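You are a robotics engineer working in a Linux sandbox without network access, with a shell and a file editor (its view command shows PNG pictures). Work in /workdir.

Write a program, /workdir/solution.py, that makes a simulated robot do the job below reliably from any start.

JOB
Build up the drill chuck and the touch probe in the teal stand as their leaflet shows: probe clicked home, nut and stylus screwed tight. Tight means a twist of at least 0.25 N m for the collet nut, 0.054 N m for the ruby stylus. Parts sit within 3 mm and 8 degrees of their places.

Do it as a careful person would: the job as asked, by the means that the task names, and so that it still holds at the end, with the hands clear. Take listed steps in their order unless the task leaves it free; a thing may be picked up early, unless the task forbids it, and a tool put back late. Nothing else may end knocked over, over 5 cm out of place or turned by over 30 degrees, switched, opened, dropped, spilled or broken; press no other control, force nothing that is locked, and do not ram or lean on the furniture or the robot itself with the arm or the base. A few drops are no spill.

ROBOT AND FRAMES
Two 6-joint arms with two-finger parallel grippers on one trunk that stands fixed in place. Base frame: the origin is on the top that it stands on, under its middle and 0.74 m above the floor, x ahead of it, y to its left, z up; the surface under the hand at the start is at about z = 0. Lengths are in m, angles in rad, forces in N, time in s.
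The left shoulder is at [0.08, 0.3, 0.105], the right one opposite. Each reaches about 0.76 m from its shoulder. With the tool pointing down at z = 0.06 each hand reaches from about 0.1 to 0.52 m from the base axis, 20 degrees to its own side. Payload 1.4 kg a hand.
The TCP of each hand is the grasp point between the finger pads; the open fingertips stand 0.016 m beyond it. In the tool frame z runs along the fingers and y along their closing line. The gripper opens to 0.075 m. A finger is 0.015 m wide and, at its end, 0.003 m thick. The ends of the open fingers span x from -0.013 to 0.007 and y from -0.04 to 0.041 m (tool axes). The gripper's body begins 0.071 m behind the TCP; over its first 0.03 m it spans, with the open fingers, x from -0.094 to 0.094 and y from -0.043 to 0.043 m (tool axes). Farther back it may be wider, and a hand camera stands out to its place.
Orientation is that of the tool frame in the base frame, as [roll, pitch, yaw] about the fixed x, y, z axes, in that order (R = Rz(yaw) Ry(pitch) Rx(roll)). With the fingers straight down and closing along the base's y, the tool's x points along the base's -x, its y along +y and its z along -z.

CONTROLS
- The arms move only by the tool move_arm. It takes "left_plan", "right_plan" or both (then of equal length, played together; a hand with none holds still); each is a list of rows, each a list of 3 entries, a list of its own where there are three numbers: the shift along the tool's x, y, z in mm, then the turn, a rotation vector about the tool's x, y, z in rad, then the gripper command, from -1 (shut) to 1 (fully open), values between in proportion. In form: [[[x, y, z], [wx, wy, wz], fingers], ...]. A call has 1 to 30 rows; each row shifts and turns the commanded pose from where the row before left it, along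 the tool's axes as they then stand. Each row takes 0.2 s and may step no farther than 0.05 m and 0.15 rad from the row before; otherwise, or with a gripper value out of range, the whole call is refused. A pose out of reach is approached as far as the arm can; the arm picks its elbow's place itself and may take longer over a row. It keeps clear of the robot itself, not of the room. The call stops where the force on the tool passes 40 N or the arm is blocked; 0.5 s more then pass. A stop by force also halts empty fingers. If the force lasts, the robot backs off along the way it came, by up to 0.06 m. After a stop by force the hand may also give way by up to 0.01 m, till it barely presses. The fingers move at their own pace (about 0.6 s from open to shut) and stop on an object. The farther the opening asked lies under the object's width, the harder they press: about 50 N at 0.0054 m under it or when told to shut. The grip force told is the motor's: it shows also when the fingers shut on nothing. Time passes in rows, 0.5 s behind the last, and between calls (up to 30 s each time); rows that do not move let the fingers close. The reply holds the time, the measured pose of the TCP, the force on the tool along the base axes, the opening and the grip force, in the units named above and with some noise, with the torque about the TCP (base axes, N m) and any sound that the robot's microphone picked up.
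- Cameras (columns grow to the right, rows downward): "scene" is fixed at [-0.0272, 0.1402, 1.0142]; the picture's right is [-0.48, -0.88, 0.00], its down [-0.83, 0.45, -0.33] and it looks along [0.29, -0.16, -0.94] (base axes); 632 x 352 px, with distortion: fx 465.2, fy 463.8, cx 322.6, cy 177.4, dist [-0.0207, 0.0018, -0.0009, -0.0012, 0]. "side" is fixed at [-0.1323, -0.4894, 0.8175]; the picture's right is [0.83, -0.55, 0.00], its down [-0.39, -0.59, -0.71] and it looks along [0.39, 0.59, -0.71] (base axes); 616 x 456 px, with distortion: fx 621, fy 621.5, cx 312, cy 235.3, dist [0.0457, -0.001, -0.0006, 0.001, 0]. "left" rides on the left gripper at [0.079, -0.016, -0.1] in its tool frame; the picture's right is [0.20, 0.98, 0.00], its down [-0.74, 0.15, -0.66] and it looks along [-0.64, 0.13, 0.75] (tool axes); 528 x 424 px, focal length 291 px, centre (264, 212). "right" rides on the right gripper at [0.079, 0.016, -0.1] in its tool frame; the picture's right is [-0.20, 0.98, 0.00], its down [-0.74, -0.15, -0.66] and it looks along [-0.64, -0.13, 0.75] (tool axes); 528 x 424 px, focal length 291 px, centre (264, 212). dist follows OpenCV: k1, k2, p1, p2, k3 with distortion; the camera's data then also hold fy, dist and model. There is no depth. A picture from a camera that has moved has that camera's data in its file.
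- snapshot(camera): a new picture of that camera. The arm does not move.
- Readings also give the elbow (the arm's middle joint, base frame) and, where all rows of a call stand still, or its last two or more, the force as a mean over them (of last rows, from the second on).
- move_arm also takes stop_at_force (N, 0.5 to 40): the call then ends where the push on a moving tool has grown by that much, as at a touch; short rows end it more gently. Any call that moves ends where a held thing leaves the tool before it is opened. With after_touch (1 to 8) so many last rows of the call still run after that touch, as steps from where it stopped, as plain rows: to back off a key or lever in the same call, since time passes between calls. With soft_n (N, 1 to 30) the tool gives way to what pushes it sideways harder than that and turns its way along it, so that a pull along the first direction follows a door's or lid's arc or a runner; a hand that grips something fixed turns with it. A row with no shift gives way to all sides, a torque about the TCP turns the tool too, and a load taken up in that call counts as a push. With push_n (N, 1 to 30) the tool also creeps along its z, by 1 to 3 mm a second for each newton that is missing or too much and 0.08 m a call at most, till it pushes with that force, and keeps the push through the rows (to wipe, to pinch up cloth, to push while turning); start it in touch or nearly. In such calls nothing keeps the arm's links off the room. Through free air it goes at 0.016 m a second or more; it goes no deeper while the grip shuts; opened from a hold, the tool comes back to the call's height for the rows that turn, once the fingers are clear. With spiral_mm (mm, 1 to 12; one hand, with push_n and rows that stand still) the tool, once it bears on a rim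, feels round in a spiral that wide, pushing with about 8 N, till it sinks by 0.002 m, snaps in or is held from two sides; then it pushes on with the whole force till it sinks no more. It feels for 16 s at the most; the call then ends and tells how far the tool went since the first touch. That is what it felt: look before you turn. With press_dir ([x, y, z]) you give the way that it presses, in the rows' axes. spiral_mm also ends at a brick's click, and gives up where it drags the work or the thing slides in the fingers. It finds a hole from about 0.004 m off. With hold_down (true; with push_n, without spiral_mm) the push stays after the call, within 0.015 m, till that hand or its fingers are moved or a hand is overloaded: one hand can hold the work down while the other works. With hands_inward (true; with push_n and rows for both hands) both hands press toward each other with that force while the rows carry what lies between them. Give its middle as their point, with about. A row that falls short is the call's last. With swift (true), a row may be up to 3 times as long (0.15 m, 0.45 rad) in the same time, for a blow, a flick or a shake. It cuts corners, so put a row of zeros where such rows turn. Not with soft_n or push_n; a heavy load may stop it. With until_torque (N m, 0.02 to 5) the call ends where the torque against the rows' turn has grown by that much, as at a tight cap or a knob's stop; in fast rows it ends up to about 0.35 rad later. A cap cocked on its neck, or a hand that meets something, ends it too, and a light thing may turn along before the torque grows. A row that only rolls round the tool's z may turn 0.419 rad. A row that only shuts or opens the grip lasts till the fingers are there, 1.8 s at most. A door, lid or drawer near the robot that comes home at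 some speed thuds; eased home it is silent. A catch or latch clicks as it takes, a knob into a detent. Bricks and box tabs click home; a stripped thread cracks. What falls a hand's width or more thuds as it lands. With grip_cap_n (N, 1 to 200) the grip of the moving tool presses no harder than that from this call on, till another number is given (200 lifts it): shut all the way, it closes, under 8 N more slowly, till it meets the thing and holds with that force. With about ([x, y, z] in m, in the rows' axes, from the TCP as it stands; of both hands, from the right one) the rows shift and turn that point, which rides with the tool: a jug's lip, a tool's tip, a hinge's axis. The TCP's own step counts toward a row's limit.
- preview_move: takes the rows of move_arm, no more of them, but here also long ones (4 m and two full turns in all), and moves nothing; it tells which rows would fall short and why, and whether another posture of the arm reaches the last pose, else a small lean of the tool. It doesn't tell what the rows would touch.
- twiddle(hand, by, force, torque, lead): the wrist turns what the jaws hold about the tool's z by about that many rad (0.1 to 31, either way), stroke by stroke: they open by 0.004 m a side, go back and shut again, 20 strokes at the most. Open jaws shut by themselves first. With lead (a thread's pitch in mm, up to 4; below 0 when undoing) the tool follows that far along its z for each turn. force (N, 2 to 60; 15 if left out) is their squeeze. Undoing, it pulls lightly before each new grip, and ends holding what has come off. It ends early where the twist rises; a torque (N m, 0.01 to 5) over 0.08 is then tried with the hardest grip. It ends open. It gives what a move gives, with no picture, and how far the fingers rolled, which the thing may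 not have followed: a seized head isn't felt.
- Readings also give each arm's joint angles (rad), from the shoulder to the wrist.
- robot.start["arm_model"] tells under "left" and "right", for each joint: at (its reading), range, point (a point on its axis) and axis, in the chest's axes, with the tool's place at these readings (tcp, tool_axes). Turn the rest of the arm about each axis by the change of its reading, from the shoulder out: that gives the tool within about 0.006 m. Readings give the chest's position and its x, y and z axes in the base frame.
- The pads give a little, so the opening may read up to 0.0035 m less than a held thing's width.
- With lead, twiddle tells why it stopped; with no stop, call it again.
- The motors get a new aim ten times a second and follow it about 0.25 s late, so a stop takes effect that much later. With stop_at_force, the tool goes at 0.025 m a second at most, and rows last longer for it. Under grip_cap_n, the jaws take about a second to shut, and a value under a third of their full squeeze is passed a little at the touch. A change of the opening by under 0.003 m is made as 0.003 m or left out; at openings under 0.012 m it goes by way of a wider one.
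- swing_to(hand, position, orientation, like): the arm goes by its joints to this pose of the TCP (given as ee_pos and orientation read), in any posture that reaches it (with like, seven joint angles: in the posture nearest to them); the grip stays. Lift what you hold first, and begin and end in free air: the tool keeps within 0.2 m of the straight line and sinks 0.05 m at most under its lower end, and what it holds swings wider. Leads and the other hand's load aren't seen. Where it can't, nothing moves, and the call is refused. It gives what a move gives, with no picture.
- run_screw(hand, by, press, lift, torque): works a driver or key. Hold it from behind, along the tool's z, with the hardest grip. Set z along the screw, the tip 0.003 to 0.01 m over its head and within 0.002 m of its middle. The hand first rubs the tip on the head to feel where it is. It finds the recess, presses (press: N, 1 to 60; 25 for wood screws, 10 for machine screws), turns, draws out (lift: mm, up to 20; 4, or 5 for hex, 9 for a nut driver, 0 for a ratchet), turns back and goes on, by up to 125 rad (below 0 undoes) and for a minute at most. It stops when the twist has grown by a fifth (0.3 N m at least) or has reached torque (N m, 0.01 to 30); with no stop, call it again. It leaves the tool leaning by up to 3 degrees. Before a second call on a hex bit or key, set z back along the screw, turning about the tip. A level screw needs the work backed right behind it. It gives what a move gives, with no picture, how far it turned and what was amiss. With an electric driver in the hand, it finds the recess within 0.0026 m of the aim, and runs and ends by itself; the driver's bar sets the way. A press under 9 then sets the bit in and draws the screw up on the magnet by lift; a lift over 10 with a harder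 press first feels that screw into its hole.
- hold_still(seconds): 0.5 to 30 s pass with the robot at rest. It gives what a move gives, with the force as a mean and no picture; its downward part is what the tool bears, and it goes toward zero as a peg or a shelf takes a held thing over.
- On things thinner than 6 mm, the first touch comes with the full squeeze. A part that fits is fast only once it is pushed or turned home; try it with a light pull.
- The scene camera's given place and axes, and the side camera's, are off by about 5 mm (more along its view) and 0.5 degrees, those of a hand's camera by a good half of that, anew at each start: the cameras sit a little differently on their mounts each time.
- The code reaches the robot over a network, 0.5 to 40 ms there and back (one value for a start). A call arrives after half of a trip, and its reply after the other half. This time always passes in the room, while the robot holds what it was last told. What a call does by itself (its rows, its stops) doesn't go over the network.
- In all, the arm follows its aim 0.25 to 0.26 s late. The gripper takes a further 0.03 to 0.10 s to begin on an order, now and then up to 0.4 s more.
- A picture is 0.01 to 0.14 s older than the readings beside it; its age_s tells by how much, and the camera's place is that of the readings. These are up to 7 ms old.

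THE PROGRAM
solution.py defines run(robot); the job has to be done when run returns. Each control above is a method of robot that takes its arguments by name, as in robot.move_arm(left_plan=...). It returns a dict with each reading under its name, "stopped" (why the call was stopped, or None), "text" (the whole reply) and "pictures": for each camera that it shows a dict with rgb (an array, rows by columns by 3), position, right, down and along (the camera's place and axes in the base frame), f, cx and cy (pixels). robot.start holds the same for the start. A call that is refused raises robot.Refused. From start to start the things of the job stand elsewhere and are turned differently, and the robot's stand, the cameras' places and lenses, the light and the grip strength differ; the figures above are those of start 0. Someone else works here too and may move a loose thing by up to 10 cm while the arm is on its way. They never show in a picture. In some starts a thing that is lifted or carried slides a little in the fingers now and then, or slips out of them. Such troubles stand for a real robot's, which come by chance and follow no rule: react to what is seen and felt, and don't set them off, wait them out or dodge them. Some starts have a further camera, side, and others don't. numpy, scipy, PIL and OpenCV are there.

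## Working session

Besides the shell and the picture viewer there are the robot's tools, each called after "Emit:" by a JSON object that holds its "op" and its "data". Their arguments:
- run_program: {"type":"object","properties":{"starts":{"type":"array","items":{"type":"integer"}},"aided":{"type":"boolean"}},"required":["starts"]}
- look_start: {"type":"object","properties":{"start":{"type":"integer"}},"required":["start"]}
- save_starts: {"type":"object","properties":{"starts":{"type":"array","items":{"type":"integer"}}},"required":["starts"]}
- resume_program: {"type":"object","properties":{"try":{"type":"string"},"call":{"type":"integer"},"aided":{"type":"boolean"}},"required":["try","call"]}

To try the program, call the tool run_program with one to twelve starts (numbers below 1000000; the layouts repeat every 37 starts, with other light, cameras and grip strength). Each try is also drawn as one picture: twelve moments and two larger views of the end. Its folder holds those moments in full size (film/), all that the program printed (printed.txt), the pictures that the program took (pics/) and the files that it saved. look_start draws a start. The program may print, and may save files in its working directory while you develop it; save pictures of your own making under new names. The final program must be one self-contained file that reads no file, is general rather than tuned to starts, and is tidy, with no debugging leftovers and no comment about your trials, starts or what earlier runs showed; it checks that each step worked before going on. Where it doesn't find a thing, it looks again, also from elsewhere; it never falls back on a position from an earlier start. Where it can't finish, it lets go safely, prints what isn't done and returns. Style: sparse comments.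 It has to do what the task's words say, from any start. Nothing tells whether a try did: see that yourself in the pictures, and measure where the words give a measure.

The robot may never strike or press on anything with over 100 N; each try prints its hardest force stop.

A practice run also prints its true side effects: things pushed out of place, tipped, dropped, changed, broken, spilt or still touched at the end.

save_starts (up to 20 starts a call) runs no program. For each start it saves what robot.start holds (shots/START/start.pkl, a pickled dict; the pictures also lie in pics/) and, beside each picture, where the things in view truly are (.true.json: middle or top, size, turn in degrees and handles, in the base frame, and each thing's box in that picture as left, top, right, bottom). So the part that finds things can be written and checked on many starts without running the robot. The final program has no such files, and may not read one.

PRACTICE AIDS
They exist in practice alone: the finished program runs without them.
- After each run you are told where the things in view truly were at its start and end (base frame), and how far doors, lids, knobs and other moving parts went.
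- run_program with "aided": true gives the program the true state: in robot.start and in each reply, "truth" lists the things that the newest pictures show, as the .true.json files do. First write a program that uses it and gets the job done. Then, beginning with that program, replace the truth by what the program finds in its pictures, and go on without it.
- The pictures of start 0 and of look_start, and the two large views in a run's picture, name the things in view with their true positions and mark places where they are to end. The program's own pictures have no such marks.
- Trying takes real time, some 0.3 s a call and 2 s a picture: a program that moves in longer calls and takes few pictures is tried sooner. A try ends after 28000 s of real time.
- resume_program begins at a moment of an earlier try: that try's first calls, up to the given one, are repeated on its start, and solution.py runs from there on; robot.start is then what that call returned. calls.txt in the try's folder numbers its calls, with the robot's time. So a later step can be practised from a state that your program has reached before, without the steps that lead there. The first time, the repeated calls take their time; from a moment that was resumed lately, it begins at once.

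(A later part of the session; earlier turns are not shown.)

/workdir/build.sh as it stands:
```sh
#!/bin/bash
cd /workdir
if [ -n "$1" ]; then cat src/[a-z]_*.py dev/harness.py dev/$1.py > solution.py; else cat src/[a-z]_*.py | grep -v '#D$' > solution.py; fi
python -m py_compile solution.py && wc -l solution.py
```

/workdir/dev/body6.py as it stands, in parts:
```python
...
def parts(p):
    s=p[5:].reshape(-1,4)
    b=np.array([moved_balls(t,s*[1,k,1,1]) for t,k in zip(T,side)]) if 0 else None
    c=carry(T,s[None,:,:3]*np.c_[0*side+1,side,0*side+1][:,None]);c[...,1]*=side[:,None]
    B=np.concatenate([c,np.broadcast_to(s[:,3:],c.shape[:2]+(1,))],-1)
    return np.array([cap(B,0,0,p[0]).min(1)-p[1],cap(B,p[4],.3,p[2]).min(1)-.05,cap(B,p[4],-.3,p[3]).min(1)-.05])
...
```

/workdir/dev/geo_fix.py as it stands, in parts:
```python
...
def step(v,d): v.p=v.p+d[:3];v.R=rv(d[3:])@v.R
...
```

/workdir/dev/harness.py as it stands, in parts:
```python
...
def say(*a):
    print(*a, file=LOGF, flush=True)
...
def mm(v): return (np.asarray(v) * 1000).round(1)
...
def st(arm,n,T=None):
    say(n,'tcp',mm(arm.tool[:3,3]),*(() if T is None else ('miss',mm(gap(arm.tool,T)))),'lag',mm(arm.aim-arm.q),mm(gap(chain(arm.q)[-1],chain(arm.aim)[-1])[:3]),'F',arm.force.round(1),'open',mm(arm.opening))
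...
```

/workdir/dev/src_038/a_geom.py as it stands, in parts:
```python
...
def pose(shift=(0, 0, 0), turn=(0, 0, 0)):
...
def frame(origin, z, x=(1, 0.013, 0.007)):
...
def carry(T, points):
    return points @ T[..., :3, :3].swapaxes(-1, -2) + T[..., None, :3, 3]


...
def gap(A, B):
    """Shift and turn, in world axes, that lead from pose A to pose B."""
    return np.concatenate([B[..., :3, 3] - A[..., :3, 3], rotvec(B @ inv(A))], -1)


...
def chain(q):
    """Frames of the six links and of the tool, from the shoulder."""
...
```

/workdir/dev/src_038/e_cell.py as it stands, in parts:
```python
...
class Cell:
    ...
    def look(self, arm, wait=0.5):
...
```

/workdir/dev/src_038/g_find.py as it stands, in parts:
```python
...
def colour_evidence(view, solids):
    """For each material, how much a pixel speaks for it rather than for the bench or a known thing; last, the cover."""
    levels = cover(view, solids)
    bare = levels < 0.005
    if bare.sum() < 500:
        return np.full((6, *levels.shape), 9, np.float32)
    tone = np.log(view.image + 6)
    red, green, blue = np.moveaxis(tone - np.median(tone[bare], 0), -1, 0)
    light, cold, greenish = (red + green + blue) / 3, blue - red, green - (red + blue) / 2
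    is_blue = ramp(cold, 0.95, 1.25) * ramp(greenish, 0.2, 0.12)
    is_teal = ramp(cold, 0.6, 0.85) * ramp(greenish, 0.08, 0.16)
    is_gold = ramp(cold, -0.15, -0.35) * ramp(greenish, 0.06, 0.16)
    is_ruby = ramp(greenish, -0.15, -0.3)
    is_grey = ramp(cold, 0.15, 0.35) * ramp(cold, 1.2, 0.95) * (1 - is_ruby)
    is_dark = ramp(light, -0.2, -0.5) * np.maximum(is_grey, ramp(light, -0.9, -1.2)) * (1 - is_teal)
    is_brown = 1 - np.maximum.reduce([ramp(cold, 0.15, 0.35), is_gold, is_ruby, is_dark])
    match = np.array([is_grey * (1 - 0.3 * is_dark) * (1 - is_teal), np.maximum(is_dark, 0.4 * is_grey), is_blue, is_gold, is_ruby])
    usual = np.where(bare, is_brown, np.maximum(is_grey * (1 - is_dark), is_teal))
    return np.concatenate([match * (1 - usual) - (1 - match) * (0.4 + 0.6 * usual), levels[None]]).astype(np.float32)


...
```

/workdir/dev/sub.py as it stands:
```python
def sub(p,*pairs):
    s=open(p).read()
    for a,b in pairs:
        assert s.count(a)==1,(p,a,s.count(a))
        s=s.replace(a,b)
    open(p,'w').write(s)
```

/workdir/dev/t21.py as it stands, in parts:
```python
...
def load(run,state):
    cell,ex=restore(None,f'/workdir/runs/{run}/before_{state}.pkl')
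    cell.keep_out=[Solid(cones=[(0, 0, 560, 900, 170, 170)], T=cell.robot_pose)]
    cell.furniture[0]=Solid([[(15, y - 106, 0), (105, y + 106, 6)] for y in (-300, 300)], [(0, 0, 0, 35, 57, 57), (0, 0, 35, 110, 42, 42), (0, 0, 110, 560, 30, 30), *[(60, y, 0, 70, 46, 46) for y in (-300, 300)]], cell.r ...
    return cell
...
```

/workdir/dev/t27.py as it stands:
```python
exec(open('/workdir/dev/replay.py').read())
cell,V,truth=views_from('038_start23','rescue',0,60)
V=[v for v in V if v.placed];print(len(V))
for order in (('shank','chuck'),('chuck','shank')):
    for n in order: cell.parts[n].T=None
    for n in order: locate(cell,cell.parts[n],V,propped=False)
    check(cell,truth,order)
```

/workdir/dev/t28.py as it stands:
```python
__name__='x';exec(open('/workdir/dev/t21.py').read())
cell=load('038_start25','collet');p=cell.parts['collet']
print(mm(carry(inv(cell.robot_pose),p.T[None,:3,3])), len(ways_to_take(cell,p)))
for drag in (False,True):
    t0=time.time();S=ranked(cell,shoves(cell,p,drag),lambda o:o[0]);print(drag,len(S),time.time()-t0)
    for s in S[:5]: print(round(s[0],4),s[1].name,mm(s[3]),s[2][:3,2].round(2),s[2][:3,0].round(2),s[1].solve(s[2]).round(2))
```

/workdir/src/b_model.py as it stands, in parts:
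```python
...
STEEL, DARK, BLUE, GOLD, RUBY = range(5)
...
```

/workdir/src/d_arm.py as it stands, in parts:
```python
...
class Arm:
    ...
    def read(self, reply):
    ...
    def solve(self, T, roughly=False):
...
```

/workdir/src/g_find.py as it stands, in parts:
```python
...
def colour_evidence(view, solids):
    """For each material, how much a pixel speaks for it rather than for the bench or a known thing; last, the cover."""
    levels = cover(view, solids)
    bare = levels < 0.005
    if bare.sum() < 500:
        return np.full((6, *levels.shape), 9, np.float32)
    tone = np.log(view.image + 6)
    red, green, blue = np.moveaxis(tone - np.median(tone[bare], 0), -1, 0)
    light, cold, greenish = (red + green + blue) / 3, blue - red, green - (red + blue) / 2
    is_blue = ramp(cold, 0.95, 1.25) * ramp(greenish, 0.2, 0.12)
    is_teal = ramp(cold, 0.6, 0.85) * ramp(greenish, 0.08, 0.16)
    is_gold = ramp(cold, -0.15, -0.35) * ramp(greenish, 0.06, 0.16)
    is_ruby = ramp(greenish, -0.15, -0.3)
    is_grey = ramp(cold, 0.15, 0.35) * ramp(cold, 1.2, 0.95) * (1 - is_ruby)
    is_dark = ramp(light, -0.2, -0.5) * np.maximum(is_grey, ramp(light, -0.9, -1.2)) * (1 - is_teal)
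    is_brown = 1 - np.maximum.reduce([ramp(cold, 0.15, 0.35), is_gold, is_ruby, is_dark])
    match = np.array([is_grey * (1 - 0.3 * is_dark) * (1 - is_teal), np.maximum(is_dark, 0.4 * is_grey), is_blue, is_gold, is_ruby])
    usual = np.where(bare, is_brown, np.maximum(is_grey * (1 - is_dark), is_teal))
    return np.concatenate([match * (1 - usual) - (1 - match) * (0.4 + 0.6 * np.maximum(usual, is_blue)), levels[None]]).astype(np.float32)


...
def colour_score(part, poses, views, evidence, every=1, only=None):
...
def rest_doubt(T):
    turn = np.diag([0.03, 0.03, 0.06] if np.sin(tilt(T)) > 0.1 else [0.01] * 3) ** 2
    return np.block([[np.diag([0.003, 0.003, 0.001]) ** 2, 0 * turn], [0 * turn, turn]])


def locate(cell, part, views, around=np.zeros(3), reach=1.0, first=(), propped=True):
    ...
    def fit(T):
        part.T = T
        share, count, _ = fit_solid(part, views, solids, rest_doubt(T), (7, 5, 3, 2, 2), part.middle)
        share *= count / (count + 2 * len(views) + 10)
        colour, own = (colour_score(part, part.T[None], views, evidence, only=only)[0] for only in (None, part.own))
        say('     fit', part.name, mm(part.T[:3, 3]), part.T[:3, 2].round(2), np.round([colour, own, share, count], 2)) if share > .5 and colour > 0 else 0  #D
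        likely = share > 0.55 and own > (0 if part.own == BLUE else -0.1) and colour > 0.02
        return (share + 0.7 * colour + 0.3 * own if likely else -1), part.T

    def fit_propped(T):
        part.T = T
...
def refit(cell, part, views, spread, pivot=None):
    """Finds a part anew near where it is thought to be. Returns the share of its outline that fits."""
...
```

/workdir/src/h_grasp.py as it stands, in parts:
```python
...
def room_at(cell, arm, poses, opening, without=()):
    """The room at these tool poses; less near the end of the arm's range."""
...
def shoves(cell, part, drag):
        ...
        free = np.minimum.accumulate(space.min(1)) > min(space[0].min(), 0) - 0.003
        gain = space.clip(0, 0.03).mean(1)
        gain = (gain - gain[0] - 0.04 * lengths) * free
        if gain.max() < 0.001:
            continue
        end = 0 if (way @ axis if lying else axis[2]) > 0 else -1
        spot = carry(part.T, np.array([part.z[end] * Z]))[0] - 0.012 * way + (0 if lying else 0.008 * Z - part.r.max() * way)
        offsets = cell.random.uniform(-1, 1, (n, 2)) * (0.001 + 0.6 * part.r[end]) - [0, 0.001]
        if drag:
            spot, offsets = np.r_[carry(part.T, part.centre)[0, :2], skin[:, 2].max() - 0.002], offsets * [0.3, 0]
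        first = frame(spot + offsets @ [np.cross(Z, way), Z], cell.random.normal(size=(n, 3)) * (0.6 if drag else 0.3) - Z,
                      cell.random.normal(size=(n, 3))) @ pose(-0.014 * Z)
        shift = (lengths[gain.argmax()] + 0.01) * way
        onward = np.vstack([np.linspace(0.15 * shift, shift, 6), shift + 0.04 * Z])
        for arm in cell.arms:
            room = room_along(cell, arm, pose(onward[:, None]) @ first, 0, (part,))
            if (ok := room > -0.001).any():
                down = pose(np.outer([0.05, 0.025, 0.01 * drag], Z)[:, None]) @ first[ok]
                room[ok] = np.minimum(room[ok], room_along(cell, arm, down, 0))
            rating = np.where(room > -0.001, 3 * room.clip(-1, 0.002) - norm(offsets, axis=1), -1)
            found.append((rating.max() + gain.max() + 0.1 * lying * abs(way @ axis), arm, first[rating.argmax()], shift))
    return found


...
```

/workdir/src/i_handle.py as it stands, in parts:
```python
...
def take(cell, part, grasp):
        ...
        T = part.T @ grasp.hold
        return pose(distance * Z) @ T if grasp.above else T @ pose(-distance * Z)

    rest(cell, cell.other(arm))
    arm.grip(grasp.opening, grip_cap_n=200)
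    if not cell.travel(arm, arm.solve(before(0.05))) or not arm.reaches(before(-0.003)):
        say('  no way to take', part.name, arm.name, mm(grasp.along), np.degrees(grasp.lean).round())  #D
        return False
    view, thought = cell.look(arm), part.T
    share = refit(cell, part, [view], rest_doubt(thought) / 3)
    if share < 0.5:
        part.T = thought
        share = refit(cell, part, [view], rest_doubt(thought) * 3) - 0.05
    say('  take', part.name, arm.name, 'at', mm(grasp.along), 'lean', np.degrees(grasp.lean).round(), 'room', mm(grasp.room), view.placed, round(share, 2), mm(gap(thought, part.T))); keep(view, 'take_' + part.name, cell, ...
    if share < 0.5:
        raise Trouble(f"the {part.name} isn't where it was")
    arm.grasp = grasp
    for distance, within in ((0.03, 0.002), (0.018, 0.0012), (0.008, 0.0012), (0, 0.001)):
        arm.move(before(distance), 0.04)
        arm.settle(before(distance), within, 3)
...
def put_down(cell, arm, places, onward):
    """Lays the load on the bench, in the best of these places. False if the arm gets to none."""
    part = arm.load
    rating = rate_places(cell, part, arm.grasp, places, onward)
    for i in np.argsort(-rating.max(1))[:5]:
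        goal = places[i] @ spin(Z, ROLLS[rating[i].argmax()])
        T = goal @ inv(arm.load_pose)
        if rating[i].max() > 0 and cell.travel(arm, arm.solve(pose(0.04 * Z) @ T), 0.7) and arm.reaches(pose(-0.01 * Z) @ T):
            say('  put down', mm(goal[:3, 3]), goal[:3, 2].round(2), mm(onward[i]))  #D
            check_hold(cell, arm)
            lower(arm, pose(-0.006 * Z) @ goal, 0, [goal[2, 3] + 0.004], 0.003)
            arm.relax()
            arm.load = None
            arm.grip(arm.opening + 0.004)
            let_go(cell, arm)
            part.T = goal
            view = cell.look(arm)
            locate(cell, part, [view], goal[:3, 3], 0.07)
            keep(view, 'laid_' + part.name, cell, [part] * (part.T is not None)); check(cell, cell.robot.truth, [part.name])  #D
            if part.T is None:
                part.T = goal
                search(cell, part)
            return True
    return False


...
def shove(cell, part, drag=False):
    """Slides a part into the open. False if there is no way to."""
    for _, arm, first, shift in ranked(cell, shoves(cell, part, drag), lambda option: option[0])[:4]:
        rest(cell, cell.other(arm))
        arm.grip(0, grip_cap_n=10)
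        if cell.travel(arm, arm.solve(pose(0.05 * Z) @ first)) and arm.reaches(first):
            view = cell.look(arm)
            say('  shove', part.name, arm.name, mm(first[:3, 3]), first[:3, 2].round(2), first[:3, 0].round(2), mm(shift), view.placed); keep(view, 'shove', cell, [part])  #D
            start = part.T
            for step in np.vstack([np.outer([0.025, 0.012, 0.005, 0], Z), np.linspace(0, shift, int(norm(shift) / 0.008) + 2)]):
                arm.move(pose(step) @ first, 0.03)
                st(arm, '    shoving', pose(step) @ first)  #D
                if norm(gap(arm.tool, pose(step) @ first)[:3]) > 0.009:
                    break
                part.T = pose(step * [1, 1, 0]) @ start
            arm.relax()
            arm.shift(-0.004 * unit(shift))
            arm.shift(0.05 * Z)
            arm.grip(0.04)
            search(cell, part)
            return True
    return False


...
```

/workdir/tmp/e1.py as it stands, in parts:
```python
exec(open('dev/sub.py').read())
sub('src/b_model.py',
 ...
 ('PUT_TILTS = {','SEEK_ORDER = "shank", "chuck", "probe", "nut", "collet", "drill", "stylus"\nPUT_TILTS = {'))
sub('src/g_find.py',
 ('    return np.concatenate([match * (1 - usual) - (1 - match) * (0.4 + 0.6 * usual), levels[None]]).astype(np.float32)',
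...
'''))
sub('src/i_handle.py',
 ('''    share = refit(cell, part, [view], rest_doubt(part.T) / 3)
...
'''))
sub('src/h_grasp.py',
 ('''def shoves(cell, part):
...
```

```bash
cd /workdir && cat > tmp/e2.py <<'EOF'
exec(open('dev/sub.py').read())
sub('src/g_find.py',
 ('(0.4 + 0.6 * np.maximum(usual, is_blue))','(0.4 + 0.6 * usual)'),
 ('''        likely = share > 0.55 and own > (0 if part.own == BLUE else -0.1) and colour > 0.02
        return (share + 0.7 * colour + 0.3 * own if likely else -1), part.T''',
  '''        likely = share > 0.55 and own > (0 if part.own == BLUE else -0.1) and colour > 0.02
        if part.name == "chuck":  # the shank is its twin but for a blue collar
            likely &= colour_score(cell.parts["shank"], part.T[None], views, evidence, only=BLUE)[0] < 0.15
        return (colour + share if likely else -1), part.T'''))
EOF
python tmp/e2.py; cat > dev/t29.py <<'EOF'
__name__='x';exec(open('/workdir/dev/t21.py').read())
cell=load('038_start25','collet');p=cell.parts['collet'];print(mm(p.T[:3,3]),mm(cell.robot_pose[:3,3]))
for dx in (0,.004,.008):
  spot=p.T[:3,3]+[dx,0,.03];n=20000
  first=frame(spot,cell.random.normal(size=(n,3))*[.8,.8,0]-Z,cell.random.normal(size=(n,3)))@pose(-.014*Z)
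  for arm in cell.arms:
    room=room_at(cell,arm,first,0,(p,));i=np.argsort(-room)[:3]
    print(dx,arm.name,(room>-.001).sum(),(room>.002).sum(),[(mm(room[k]),first[k,:3,2].round(2),first[k,:3,0].round(2)) for k in i[:2]],'read-true',mm((cell.robot_pose@arm.shoulder@chain(arm.solve(first[i[0]]))[-1])[:3,3]-first[i[0],:3,3]))
EOF
(python dev/t27.py > tmp/t27.txt 2>&1 &) ; python dev/t29.py; sleep 45; grep true tmp/t27.txt
```

```text
[-141.3 -303.5    0.6] [-265.  -72.    0.]
0 left 9 0 [(np.float64(-0.2), array([-0.68, -0.47, -0.57]), array([-0.57,  0.82,  0.  ])), (np.float64(-0.4), array([-0.66, -0.52, -0.54]), array([-0.58,  0.81, -0.07]))] read-true [-6.5 -2.1 16.1]
0 right 0 0 [(np.float64(-2.7), array([-0.57,  0.33, -0.75]), array([-0.01, -0.92, -0.4 ])), (np.float64(-3.0), array([-0.48,  0.13, -0.87]), array([-0.53,  0.75,  0.4 ]))] read-true [-11.8   2.1  -1.6]
0.004 left 340 29 [(np.float64(3.1), array([-0.64, -0.5 , -0.58]), array([-0.49,  0.85, -0.2 ])), (np.float64(3.0), array([-0.62, -0.52, -0.59]), array([-0.55,  0.82, -0.14]))] read-true [-7.2 -1.8 15.6]
0.004 right 118 0 [(np.float64(1.4), array([-0.61,  0.06, -0.79]), array([-0.23,  0.94,  0.24])), (np.float64(1.1), array([-0.51,  0.05, -0.86]), array([-0.44,  0.84,  0.31]))] read-true [-10.8  -1.   -3.8]
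0.008 left 473 287 [(np.float64(6.2), array([-0.54, -0.51, -0.67]), array([-0.45,  0.85, -0.28])), (np.float64(6.2), array([-0.52, -0.5 , -0.69]), array([-0.3 ,  0.86, -0.4 ]))] read-true [-8.  -2.3 14.9]
0.008 right 444 169 [(np.float64(5.3), array([-0.57, -0.01, -0.82]), array([-0.29,  0.94,  0.19])), (np.float64(5.3), array([-0.56,  0.03, -0.83]), array([-0.34,  0.91,  0.26]))] read-true [-10.6  -0.1  -3.4]
    shank true [114.  113.5  20. ] 84 9.0 mine-true (array([ 0.2,  0.9, -1. ]), 84)
    chuck true [-11.  255.5  22. ] 90 -141.0 mine-true (array([ 0.6,  1.4, -0.6]), 90)
    shank true [114.  113.5  20. ] 84 9.0 mine-true (array([ 0.2,  0.9, -1. ]), 84)
    chuck true [-11.  255.5  22. ] 90 -141.0 mine-true (array([ 0.7,  1.4, -0.6]), 90)
```

```bash
cd /workdir && cat > tmp/e3.py <<'EOF'
exec(open('dev/sub.py').read())
sub('src/h_grasp.py',
 ('''        if drag:
            spot, offsets = np.r_[carry(part.T, part.centre)[0, :2], skin[:, 2].max() - 0.002], offsets * [0.3, 0]
        first = frame(spot + offsets @ [np.cross(Z, way), Z], cell''','''        if drag:
            spot = np.r_[carry(part.T, part.centre)[0, :2], skin[:, 2].max() - 0.003]
        first = frame(spot + offsets @ [np.cross(Z, way), way if drag else Z], cell'''),
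 ('0.01 * drag]','0.011 * drag]'))
sub('src/i_handle.py',
 ('''                st(arm, '    shoving', pose(step) @ first)  #D
''','''                st(arm, '    shoving', pose(step) @ first)  #D
                first = arm.tool if drag and not step.any() else first
'''),
 ('''            view = cell.look(arm)
            say('  shove', ''','''            view, thought = cell.look(arm), part.T
            if refit(cell, part, [view], rest_doubt(thought)) > 0.55:
                first = pose(carry(part.T, part.centre)[0] - carry(thought, part.centre)[0]) @ first
            say('  shove', mm(gap(thought, part.T)), '''))
EOF
python tmp/e3.py; python dev/t28.py; grep -l "LAY\[" dev/t*.py; cat dev/t13.py | head -30
```

```text
[[ 123.4 -231.6    0.6]] 0
False 0 3.539034605026245
True 7 4.456153869628906
0.0018 left [20.  -0.7  0. ] [-0.11 -0.36 -0.93] [-0.99 -0.03  0.13] [-1.3   0.78 -0.44 -0.69 -0.26  1.44]
0.0004 left [23.6 18.5  0. ] [-0.43 -0.55 -0.72] [-0.54  0.79 -0.29] [-1.23  0.8  -0.38 -0.94 -0.68  0.36]
0.0003 left [ 22.3 -20.1   0. ] [-0.48 -0.64 -0.6 ] [-0.53  0.76 -0.38] [-1.2   0.73 -0.16 -1.22 -0.79  0.37]
-0.0011 left [18.5 -7.5  0. ] [-0.14 -0.38 -0.92] [-0.99  0.12  0.1 ] [-1.29  0.78 -0.43 -0.71 -0.29  1.29]
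-0.0016 right [15.9 25.4  0. ] [-0.27 -0.   -0.96] [-0.96  0.    0.27] [ 0.43 -0.33  0.93 -0.4   0.14 -0.44]
dev/t4.py
dev/t6.py
dev/t8.py
exec(open('/workdir/dev/lib.py').read())
L=pickle.load(open('/workdir/runs/018_start7/log.pkl','rb'))
c2,_=restore(None,'/workdir/runs/018_start7/seated.pkl')
cell,ex=restore(None,'/workdir/runs/017_start7/over.pkl');p=cell.parts['chuck']
V=[];S=c2.arms[1].sights[-2:]
for n,k,r in L:
    if 'left_ee_pos' in r:
        for a in cell.arms: a.read(r)
    if n=='snapshot' and k['camera']=='right':
        a=cell.arms[1];v=View(r['pictures']['right'],'right',a.tool@a.lens());v.block_out(np.vstack([b for a in cell.arms for b in a.balls(a.q)]));v.T=S[len(V)][2];V.append(v);print(mm(cell.arms[0].tool[:3,3]))
T0=p.T;sp=np.diag([.004]*3+[.05]*3)**2
for W in ([V[0]],[V[1]],V):
  for i in range(6):
    p.T=nudge(T0,cell.random.multivariate_normal(np.zeros(6),sp*.5));t=time.time()
    s=refit(cell,p,W,sp);print(len(W),round(s,2),mm(carry(p.T,np.array([[0,0,p.middle]]))[0]),mm(p.T[:2,2]),round(time.time()-t,1))
```

```bash
cd /workdir && ./build.sh x0
```

```text
2249 solution.py
```

Emit:
{"op": "run_program", "data": {"starts": [25,0,5,8,23,26,27,31], "aided": true}}

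```text
start 25: the program ran to its end; ended at 1622 s after 1047 calls; force stops 0; side effects: none; picture: runs/039_start25/film.png
truly, at the start (base frame, m): collet chuck middle [0.223, 0.311, 0.022], turned 18.0 degrees; gold collet middle [0.116, -0.233, 0.016], turned 11.0 degrees; twist drill middle [0.199, -0.14, 0.052], turned -90.0 degrees; probe shank middle [0.397, -0.038, 0.023], turned 173.0 degrees; collet nut middle [0.262, -0.097, 0.032], turned -91.0 degrees; touch probe middle [0.132, 0.095, 0.02], turned 91.0 degrees; ruby stylus middle [0.261, -0.14, 0.047], turned -90.0 degrees; aluminium billet middle [0.301, -0.3, 0.018], turned -2.0 degrees; brass wedge middle [0.303, -0.219, 0.016], turned -87.0 degrees; leaflet middle [0.514, -0.48, 0.133], turned -90.0 degrees; fixed jaw middle [0.21, -0.302, 0.011], turned -92.0 degrees; sliding jaw middle [0.21, -0.238, 0.011], turned -92.0 degrees; leaflet middle [0.493, 0.129, 0.133], turned -83.0 degrees; aluminium billet middle [0.301, -0.66, 0.018], turned 2.0 degrees; fixed jaw middle [0.21, -0.658, 0.011], turned 92.0 degrees
truly, at the end (base frame, m): collet chuck middle [0.257, 0.117, 0.071], turned 88.0 degrees; twist drill middle [0.257, 0.118, 0.156], turned -79.0 degrees; probe shank middle [0.257, 0.023, 0.064], turned -92.0 degrees; collet nut middle [0.257, 0.117, 0.133], turned -109.0 degrees; touch probe middle [0.257, 0.023, 0.132], turned -160.0 degrees; ruby stylus middle [0.258, 0.023, 0.187], turned -128.0 degrees; fixed jaw middle [0.21, -0.302, 0.011], turned -92.0 degrees; aluminium billet middle [0.301, -0.3, 0.018], turned -2.0 degrees; sliding jaw middle [0.21, -0.238, 0.011], turned -92.0 degrees; brass wedge middle [0.303, -0.219, 0.016], turned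 -87.0 degrees; leaflet middle [0.514, -0.48, 0.133], turned -90.0 degrees; fixed jaw middle [0.21, -0.658, 0.011], turned 92.0 degrees; aluminium billet middle [0.301, -0.66, 0.018], turned 2.0 degrees; sliding jaw middle [0.21, -0.722, 0.011], turned 92.0 degrees

start 0: the program ran to its end; ended at 1403 s after 967 calls; force stops 0; side effects: none; picture: runs/039_start0/film.png
truly, at the start (base frame, m): collet chuck middle [0.347, 0.047, 0.022], turned 165.0 degrees; gold collet middle [0.127, 0.047, 0.016], turned -58.0 degrees; twist drill middle [0.199, -0.14, 0.052], turned -90.0 degrees; probe shank middle [0.409, 0.224, 0.018], turned 171.0 degrees; collet nut middle [0.271, -0.085, 0.032], turned -100.0 degrees; touch probe middle [0.38, 0.127, 0.02], turned 4.0 degrees; ruby stylus middle [0.261, -0.14, 0.047], turned -90.0 degrees; aluminium billet middle [0.301, -0.3, 0.018], turned -2.0 degrees; brass wedge middle [0.303, -0.219, 0.016], turned -87.0 degrees; leaflet middle [0.514, -0.48, 0.133], turned -90.0 degrees; fixed jaw middle [0.21, -0.302, 0.011], turned -92.0 degrees; sliding jaw middle [0.21, -0.238, 0.011], turned -92.0 degrees; leaflet middle [0.53, 0.072, 0.133], turned -90.0 degrees; aluminium billet middle [0.301, -0.66, 0.018], turned 2.0 degrees; fixed jaw middle [0.21, -0.658, 0.011], turned 92.0 degrees
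truly, at the end (base frame, m): collet chuck middle [0.257, 0.117, 0.071], turned 89.0 degrees; gold collet middle [0.257, 0.117, 0.124], turned -109.0 degrees; twist drill middle [0.257, 0.117, 0.156], turned -50.0 degrees; probe shank middle [0.257, 0.023, 0.064], turned 88.0 degrees; collet nut middle [0.257, 0.117, 0.133], turned -132.0 degrees; touch probe middle [0.257, 0.023, 0.132], turned 99.0 degrees; ruby stylus middle [0.257, 0.023, 0.187], turned -130.0 degrees; fixed jaw middle [0.21, -0.302, 0.011], turned -92.0 degrees; aluminium billet middle [0.301, -0.3, 0.018], turned -2.0 degrees; sliding jaw middle [0.21, -0.238, 0.011], turned -92.0 degrees; brass wedge middle [0.303, -0.219, 0.016], turned -87.0 degrees; leaflet middle [0.514, -0.48, 0.133], turned -90.0 degrees; fixed jaw middle [0.21, -0.658, 0.011], turned 92.0 degrees; aluminium billet middle [0.301, -0.66, 0.018], turned 2.0 degrees; sliding jaw middle [0.21, -0.722, 0.011], turned 92.0 degrees

start 5: the program ran to its end; ended at 1616 s after 1074 calls; force stops 0; side effects: none; picture: runs/039_start5/film.png
truly, at the start (base frame, m): collet chuck middle [0.349, 0.193, 0.023], turned -117.0 degrees; gold collet middle [0.364, 0.098, 0.016], turned -148.0 degrees; twist drill middle [0.199, -0.04, 0.052], turned -90.0 degrees; probe shank middle [0.226, 0.419, 0.02], turned 169.0 degrees; collet nut middle [0.253, 0.017, 0.032], turned -91.0 degrees; touch probe middle [0.163, 0.204, 0.02], turned 5.0 degrees; ruby stylus middle [0.261, -0.04, 0.047], turned -90.0 degrees; leaflet middle [0.512, 0.235, 0.133], turned -86.0 degrees; leaflet middle [0.514, -0.38, 0.133], turned -90.0 degrees; aluminium billet middle [0.301, -0.2, 0.018], turned -2.0 degrees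; brass wedge middle [0.303, -0.119, 0.016], turned -87.0 degrees; fixed jaw middle [0.21, -0.202, 0.011], turned -92.0 degrees; sliding jaw middle [0.21, -0.138, 0.011], turned -92.0 degrees; aluminium billet middle [0.301, -0.56, 0.018], turned 2.0 degrees; fixed jaw middle [0.21, -0.558, 0.011], turned 92.0 degrees; sliding jaw middle [0.21, -0.622, 0.011], turned 92.0 degrees
truly, at the end (base frame, m): collet chuck middle [0.257, 0.217, 0.071], turned 88.0 degrees; gold collet middle [0.257, 0.217, 0.124], turned -177.0 degrees; twist drill middle [0.257, 0.217, 0.156], turned -30.0 degrees; probe shank middle [0.257, 0.123, 0.064], turned -92.0 degrees; collet nut middle [0.257, 0.217, 0.133], turned -90.0 degrees; touch probe middle [0.257, 0.123, 0.132], turned 68.0 degrees; ruby stylus middle [0.257, 0.123, 0.187], turned 158.0 degrees; fixed jaw middle [0.21, -0.558, 0.011], turned 92.0 degrees; aluminium billet middle [0.301, -0.56, 0.018], turned 2.0 degrees; sliding jaw middle [0.21, -0.622, 0.011], turned 92.0 degrees; fixed jaw middle [0.21, -0.202, 0.011], turned -92.0 degrees; leaflet middle [0.514, -0.38, 0.133], turned -90.0 degrees; aluminium billet middle [0.301, -0.2, 0.018], turned -2.0 degrees; sliding jaw middle [0.21, -0.138, 0.011], turned -92.0 degrees; leaflet middle [0.512, 0.235, 0.133], turned -86.0 degrees; brass wedge middle [0.303, -0.119, 0.016], turned -87.0 degrees

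start 8: the program ran to its end; ended at 1248 s after 868 calls; force stops 0; side effects: none; picture: runs/039_start8/film.png
truly, at the start (base frame, m): collet chuck middle [0.155, 0.19, 0.022], turned -98.0 degrees; gold collet middle [0.371, -0.157, 0.016], turned -30.0 degrees; twist drill middle [0.199, -0.24, 0.052], turned -90.0 degrees; probe shank middle [0.161, 0.052, 0.02], turned -125.0 degrees; collet nut middle [0.259, -0.181, 0.032], turned -83.0 degrees; touch probe middle [0.352, -0.074, 0.02], turned -120.0 degrees; ruby stylus middle [0.261, -0.24, 0.047], turned -90.0 degrees; brass wedge middle [0.303, -0.319, 0.016], turned -87.0 degrees; aluminium billet middle [0.301, -0.4, 0.018], turned -2.0 degrees; sliding jaw middle [0.21, -0.338, 0.011], turned -92.0 degrees; leaflet middle [0.516, -0.052, 0.133], turned -92.0 degrees; leaflet middle [0.514, -0.58, 0.133], turned -90.0 degrees
truly, at the end (base frame, m): collet chuck middle [0.257, 0.017, 0.071], turned -92.0 degrees; twist drill middle [0.257, 0.017, 0.156], turned -22.0 degrees; probe shank middle [0.257, -0.077, 0.064], turned -92.0 degrees; collet nut middle [0.257, 0.017, 0.133], turned -90.0 degrees; touch probe middle [0.257, -0.077, 0.132], turned 138.0 degrees; ruby stylus middle [0.257, -0.077, 0.187], turned -93.0 degrees; fixed jaw middle [0.21, -0.402, 0.011], turned -92.0 degrees; aluminium billet middle [0.301, -0.4, 0.018], turned -2.0 degrees; sliding jaw middle [0.21, -0.338, 0.011], turned -92.0 degrees; brass wedge middle [0.303, -0.319, 0.016], turned -87.0 degrees; leaflet middle [0.514, -0.58, 0.133], turned -90.0 degrees; fixed jaw middle [0.21, -0.758, 0.011], turned 92.0 degrees; aluminium billet middle [0.301, -0.76, 0.018], turned 2.0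 degrees

start 23: the program ran to its end; ended at 1484 s after 976 calls; force stops 0; side effects: none; picture: runs/039_start23/film.png
truly, at the start (base frame, m): collet chuck middle [0.246, 0.376, 0.022], turned -141.0 degrees; gold collet middle [0.381, 0.016, 0.016], turned -27.0 degrees; twist drill middle [0.199, -0.09, 0.052], turned -90.0 degrees; probe shank middle [0.371, 0.234, 0.02], turned 9.0 degrees; collet nut middle [0.261, -0.028, 0.032], turned -96.0 degrees; touch probe middle [0.365, 0.119, 0.02], turned 110.0 degrees; ruby stylus middle [0.261, -0.09, 0.047], turned -90.0 degrees; aluminium billet middle [0.301, -0.25, 0.018], turned -2.0 degrees; leaflet middle [0.514, -0.43, 0.133], turned -90.0 degrees; brass wedge middle [0.303, -0.169, 0.016], turned -87.0 degrees; leaflet middle [0.524, 0.108, 0.133], turned -91.0 degrees; fixed jaw middle [0.21, -0.252, 0.011], turned -92.0 degrees; sliding jaw middle [0.21, -0.188, 0.011], turned -92.0 degrees; aluminium billet middle [0.301, -0.61, 0.018], turned 2.0 degrees; fixed jaw middle [0.21, -0.608, 0.011], turned 92.0 degrees
truly, at the end (base frame, m): collet chuck middle [0.257, 0.167, 0.071], turned -92.0 degrees; gold collet middle [0.257, 0.167, 0.124], turned -5.0 degrees; twist drill middle [0.257, 0.167, 0.156], turned -42.0 degrees; probe shank middle [0.257, 0.073, 0.064], turned -92.0 degrees; collet nut middle [0.257, 0.167, 0.133], turned -107.0 degrees; touch probe middle [0.257, 0.073, 0.132], turned 172.0 degrees; ruby stylus middle [0.257, 0.073, 0.187], turned 32.0 degrees; fixed jaw middle [0.21, -0.252, 0.011], turned -92.0 degrees; aluminium billet middle [0.301, -0.25, 0.018], turned -2.0 degrees; fixed jaw middle [0.21, -0.608, 0.011], turned 92.0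 degrees; aluminium billet middle [0.301, -0.61, 0.018], turned 2.0 degrees; leaflet middle [0.514, -0.43, 0.133], turned -90.0 degrees; sliding jaw middle [0.21, -0.188, 0.011], turned -92.0 degrees; sliding jaw middle [0.21, -0.672, 0.011], turned 92.0 degrees; brass wedge middle [0.303, -0.169, 0.016], turned -87.0 degrees

start 26: the program ran to its end; ended at 1271 s after 887 calls; force stops 0; side effects: none; picture: runs/039_start26/film.png
truly, at the start (base frame, m): collet chuck middle [0.319, 0.222, 0.022], turned 170.0 degrees; gold collet middle [0.127, -0.128, 0.016], turned 72.0 degrees; twist drill middle [0.199, -0.24, 0.052], turned -90.0 degrees; probe shank middle [0.203, 0.226, 0.02], turned 20.0 degrees; collet nut middle [0.247, -0.189, 0.032], turned -100.0 degrees; touch probe middle [0.356, -0.085, 0.02], turned -25.0 degrees; ruby stylus middle [0.261, -0.24, 0.047], turned -90.0 degrees; brass wedge middle [0.303, -0.319, 0.016], turned -87.0 degrees; aluminium billet middle [0.301, -0.4, 0.018], turned -2.0 degrees; sliding jaw middle [0.21, -0.338, 0.011], turned -92.0 degrees; fixed jaw middle [0.21, -0.402, 0.011], turned -92.0 degrees; leaflet middle [0.525, -0.082, 0.133], turned -89.0 degrees; leaflet middle [0.514, -0.58, 0.133], turned -90.0 degrees
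truly, at the end (base frame, m): collet chuck middle [0.257, 0.017, 0.071], turned -92.0 degrees; twist drill middle [0.257, 0.017, 0.156], turned -18.0 degrees; probe shank middle [0.257, -0.077, 0.064], turned -92.0 degrees; collet nut middle [0.257, 0.017, 0.133], turned -116.0 degrees; touch probe middle [0.257, -0.077, 0.132], turned 87.0 degrees; ruby stylus middle [0.257, -0.077, 0.187], turned -139.0 degrees; fixed jaw middle [0.21, -0.402, 0.011], turned -92.0 degrees; aluminium billet middle [0.301, -0.4, 0.018], turned -2.0 degrees; sliding jaw middle [0.21, -0.338, 0.011], turned -92.0 degrees; brass wedge middle [0.303, -0.319, 0.016], turned -87.0 degrees; leaflet middle [0.514, -0.58, 0.133], turned -90.0 degrees; fixed jaw middle [0.21, -0.758, 0.011], turned 92.0 degrees; aluminium billet middle [0.301, -0.76, 0.018], turned 2.0 degrees

start 27: the program ran to its end; ended at 2214 s after 1340 calls; force stops 0; side effects: none; picture: runs/039_start27/film.png
truly, at the start (base frame, m): collet chuck middle [0.357, 0.091, 0.022], turned -37.0 degrees; gold collet middle [0.114, 0.151, 0.016], turned 67.0 degrees; twist drill middle [0.199, -0.19, 0.052], turned -90.0 degrees; probe shank middle [0.375, 0.255, 0.02], turned 9.0 degrees; collet nut middle [0.269, -0.144, 0.032], turned -86.0 degrees; touch probe middle [0.382, -0.183, 0.02], turned 107.0 degrees; ruby stylus middle [0.261, -0.19, 0.047], turned -90.0 degrees; brass wedge middle [0.303, -0.269, 0.016], turned -87.0 degrees; aluminium billet middle [0.301, -0.35, 0.018], turned -2.0 degrees; sliding jaw middle [0.21, -0.288, 0.011], turned -92.0 degrees; fixed jaw middle [0.21, -0.352, 0.011], turned -92.0 degrees; leaflet middle [0.514, -0.53, 0.133], turned -90.0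 degrees; leaflet middle [0.514, 0.02, 0.133], turned -90.0 degrees; aluminium billet middle [0.301, -0.71, 0.018], turned 2.0 degrees
truly, at the end (base frame, m): collet chuck middle [0.257, 0.067, 0.071], turned -92.0 degrees; twist drill middle [0.257, 0.067, 0.156], turned -48.0 degrees; probe shank middle [0.257, -0.027, 0.064], turned -92.0 degrees; collet nut middle [0.257, 0.067, 0.133], turned -122.0 degrees; touch probe middle [0.257, -0.027, 0.132], turned 125.0 degrees; ruby stylus middle [0.257, -0.027, 0.187], turned 92.0 degrees; fixed jaw middle [0.21, -0.352, 0.011], turned -92.0 degrees; aluminium billet middle [0.301, -0.35, 0.018], turned -2.0 degrees; sliding jaw middle [0.21, -0.288, 0.011], turned -92.0 degrees; brass wedge middle [0.303, -0.269, 0.016], turned -87.0 degrees; leaflet middle [0.514, -0.53, 0.133], turned -90.0 degrees; fixed jaw middle [0.21, -0.708, 0.011], turned 92.0 degrees; aluminium billet middle [0.301, -0.71, 0.018], turned 2.0 degrees; sliding jaw middle [0.21, -0.772, 0.011], turned 92.0 degrees

start 31: the program ran to its end; ended at 1488 s after 1053 calls; force stops 0; side effects: none; picture: runs/039_start31/film.png
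truly, at the start (base frame, m): collet chuck middle [0.326, 0.204, 0.022], turned -2.0 degrees; gold collet middle [0.349, 0.068, 0.016], turned -169.0 degrees; twist drill middle [0.199, -0.24, 0.052], turned -90.0 degrees; probe shank middle [0.357, -0.123, 0.022], turned -147.0 degrees; collet nut middle [0.259, -0.194, 0.032], turned -98.0 degrees; touch probe middle [0.174, -0.101, 0.02], turned -169.0 degrees; ruby stylus middle [0.261, -0.24, 0.047], turned -90.0 degrees; brass wedge middle [0.303, -0.319, 0.016], turned -87.0 degrees; aluminium billet middle [0.301, -0.4, 0.018], turned -2.0 degrees; sliding jaw middle [0.21, -0.338, 0.011], turned -92.0 degrees; fixed jaw middle [0.21, -0.402, 0.011], turned -92.0 degrees; leaflet middle [0.511, -0.062, 0.133], turned -96.0 degrees; leaflet middle [0.514, -0.58, 0.133], turned -90.0 degrees
truly, at the end (base frame, m): collet chuck middle [0.257, 0.017, 0.071], turned -92.0 degrees; gold collet middle [0.257, 0.017, 0.124], turned 155.0 degrees; twist drill middle [0.257, 0.017, 0.156], turned -9.0 degrees; probe shank middle [0.257, -0.077, 0.064], turned 88.0 degrees; collet nut middle [0.257, 0.017, 0.133], turned -134.0 degrees; touch probe middle [0.257, -0.077, 0.132], turned -89.0 degrees; ruby stylus middle [0.257, -0.077, 0.187], turned -68.0 degrees; fixed jaw middle [0.21, -0.402, 0.011], turned -92.0 degrees; aluminium billet middle [0.301, -0.4, 0.018], turned -2.0 degrees; sliding jaw middle [0.21, -0.338, 0.011], turned -92.0 degrees; brass wedge middle [0.303, -0.319, 0.016], turned -87.0 degrees; leaflet middle [0.514, -0.58, 0.133], turned -90.0 degrees; fixed jaw middle [0.21, -0.758, 0.011], turned 92.0 degrees; aluminium billet middle [0.301, -0.76, 0.018], turned 2.0 degrees
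```

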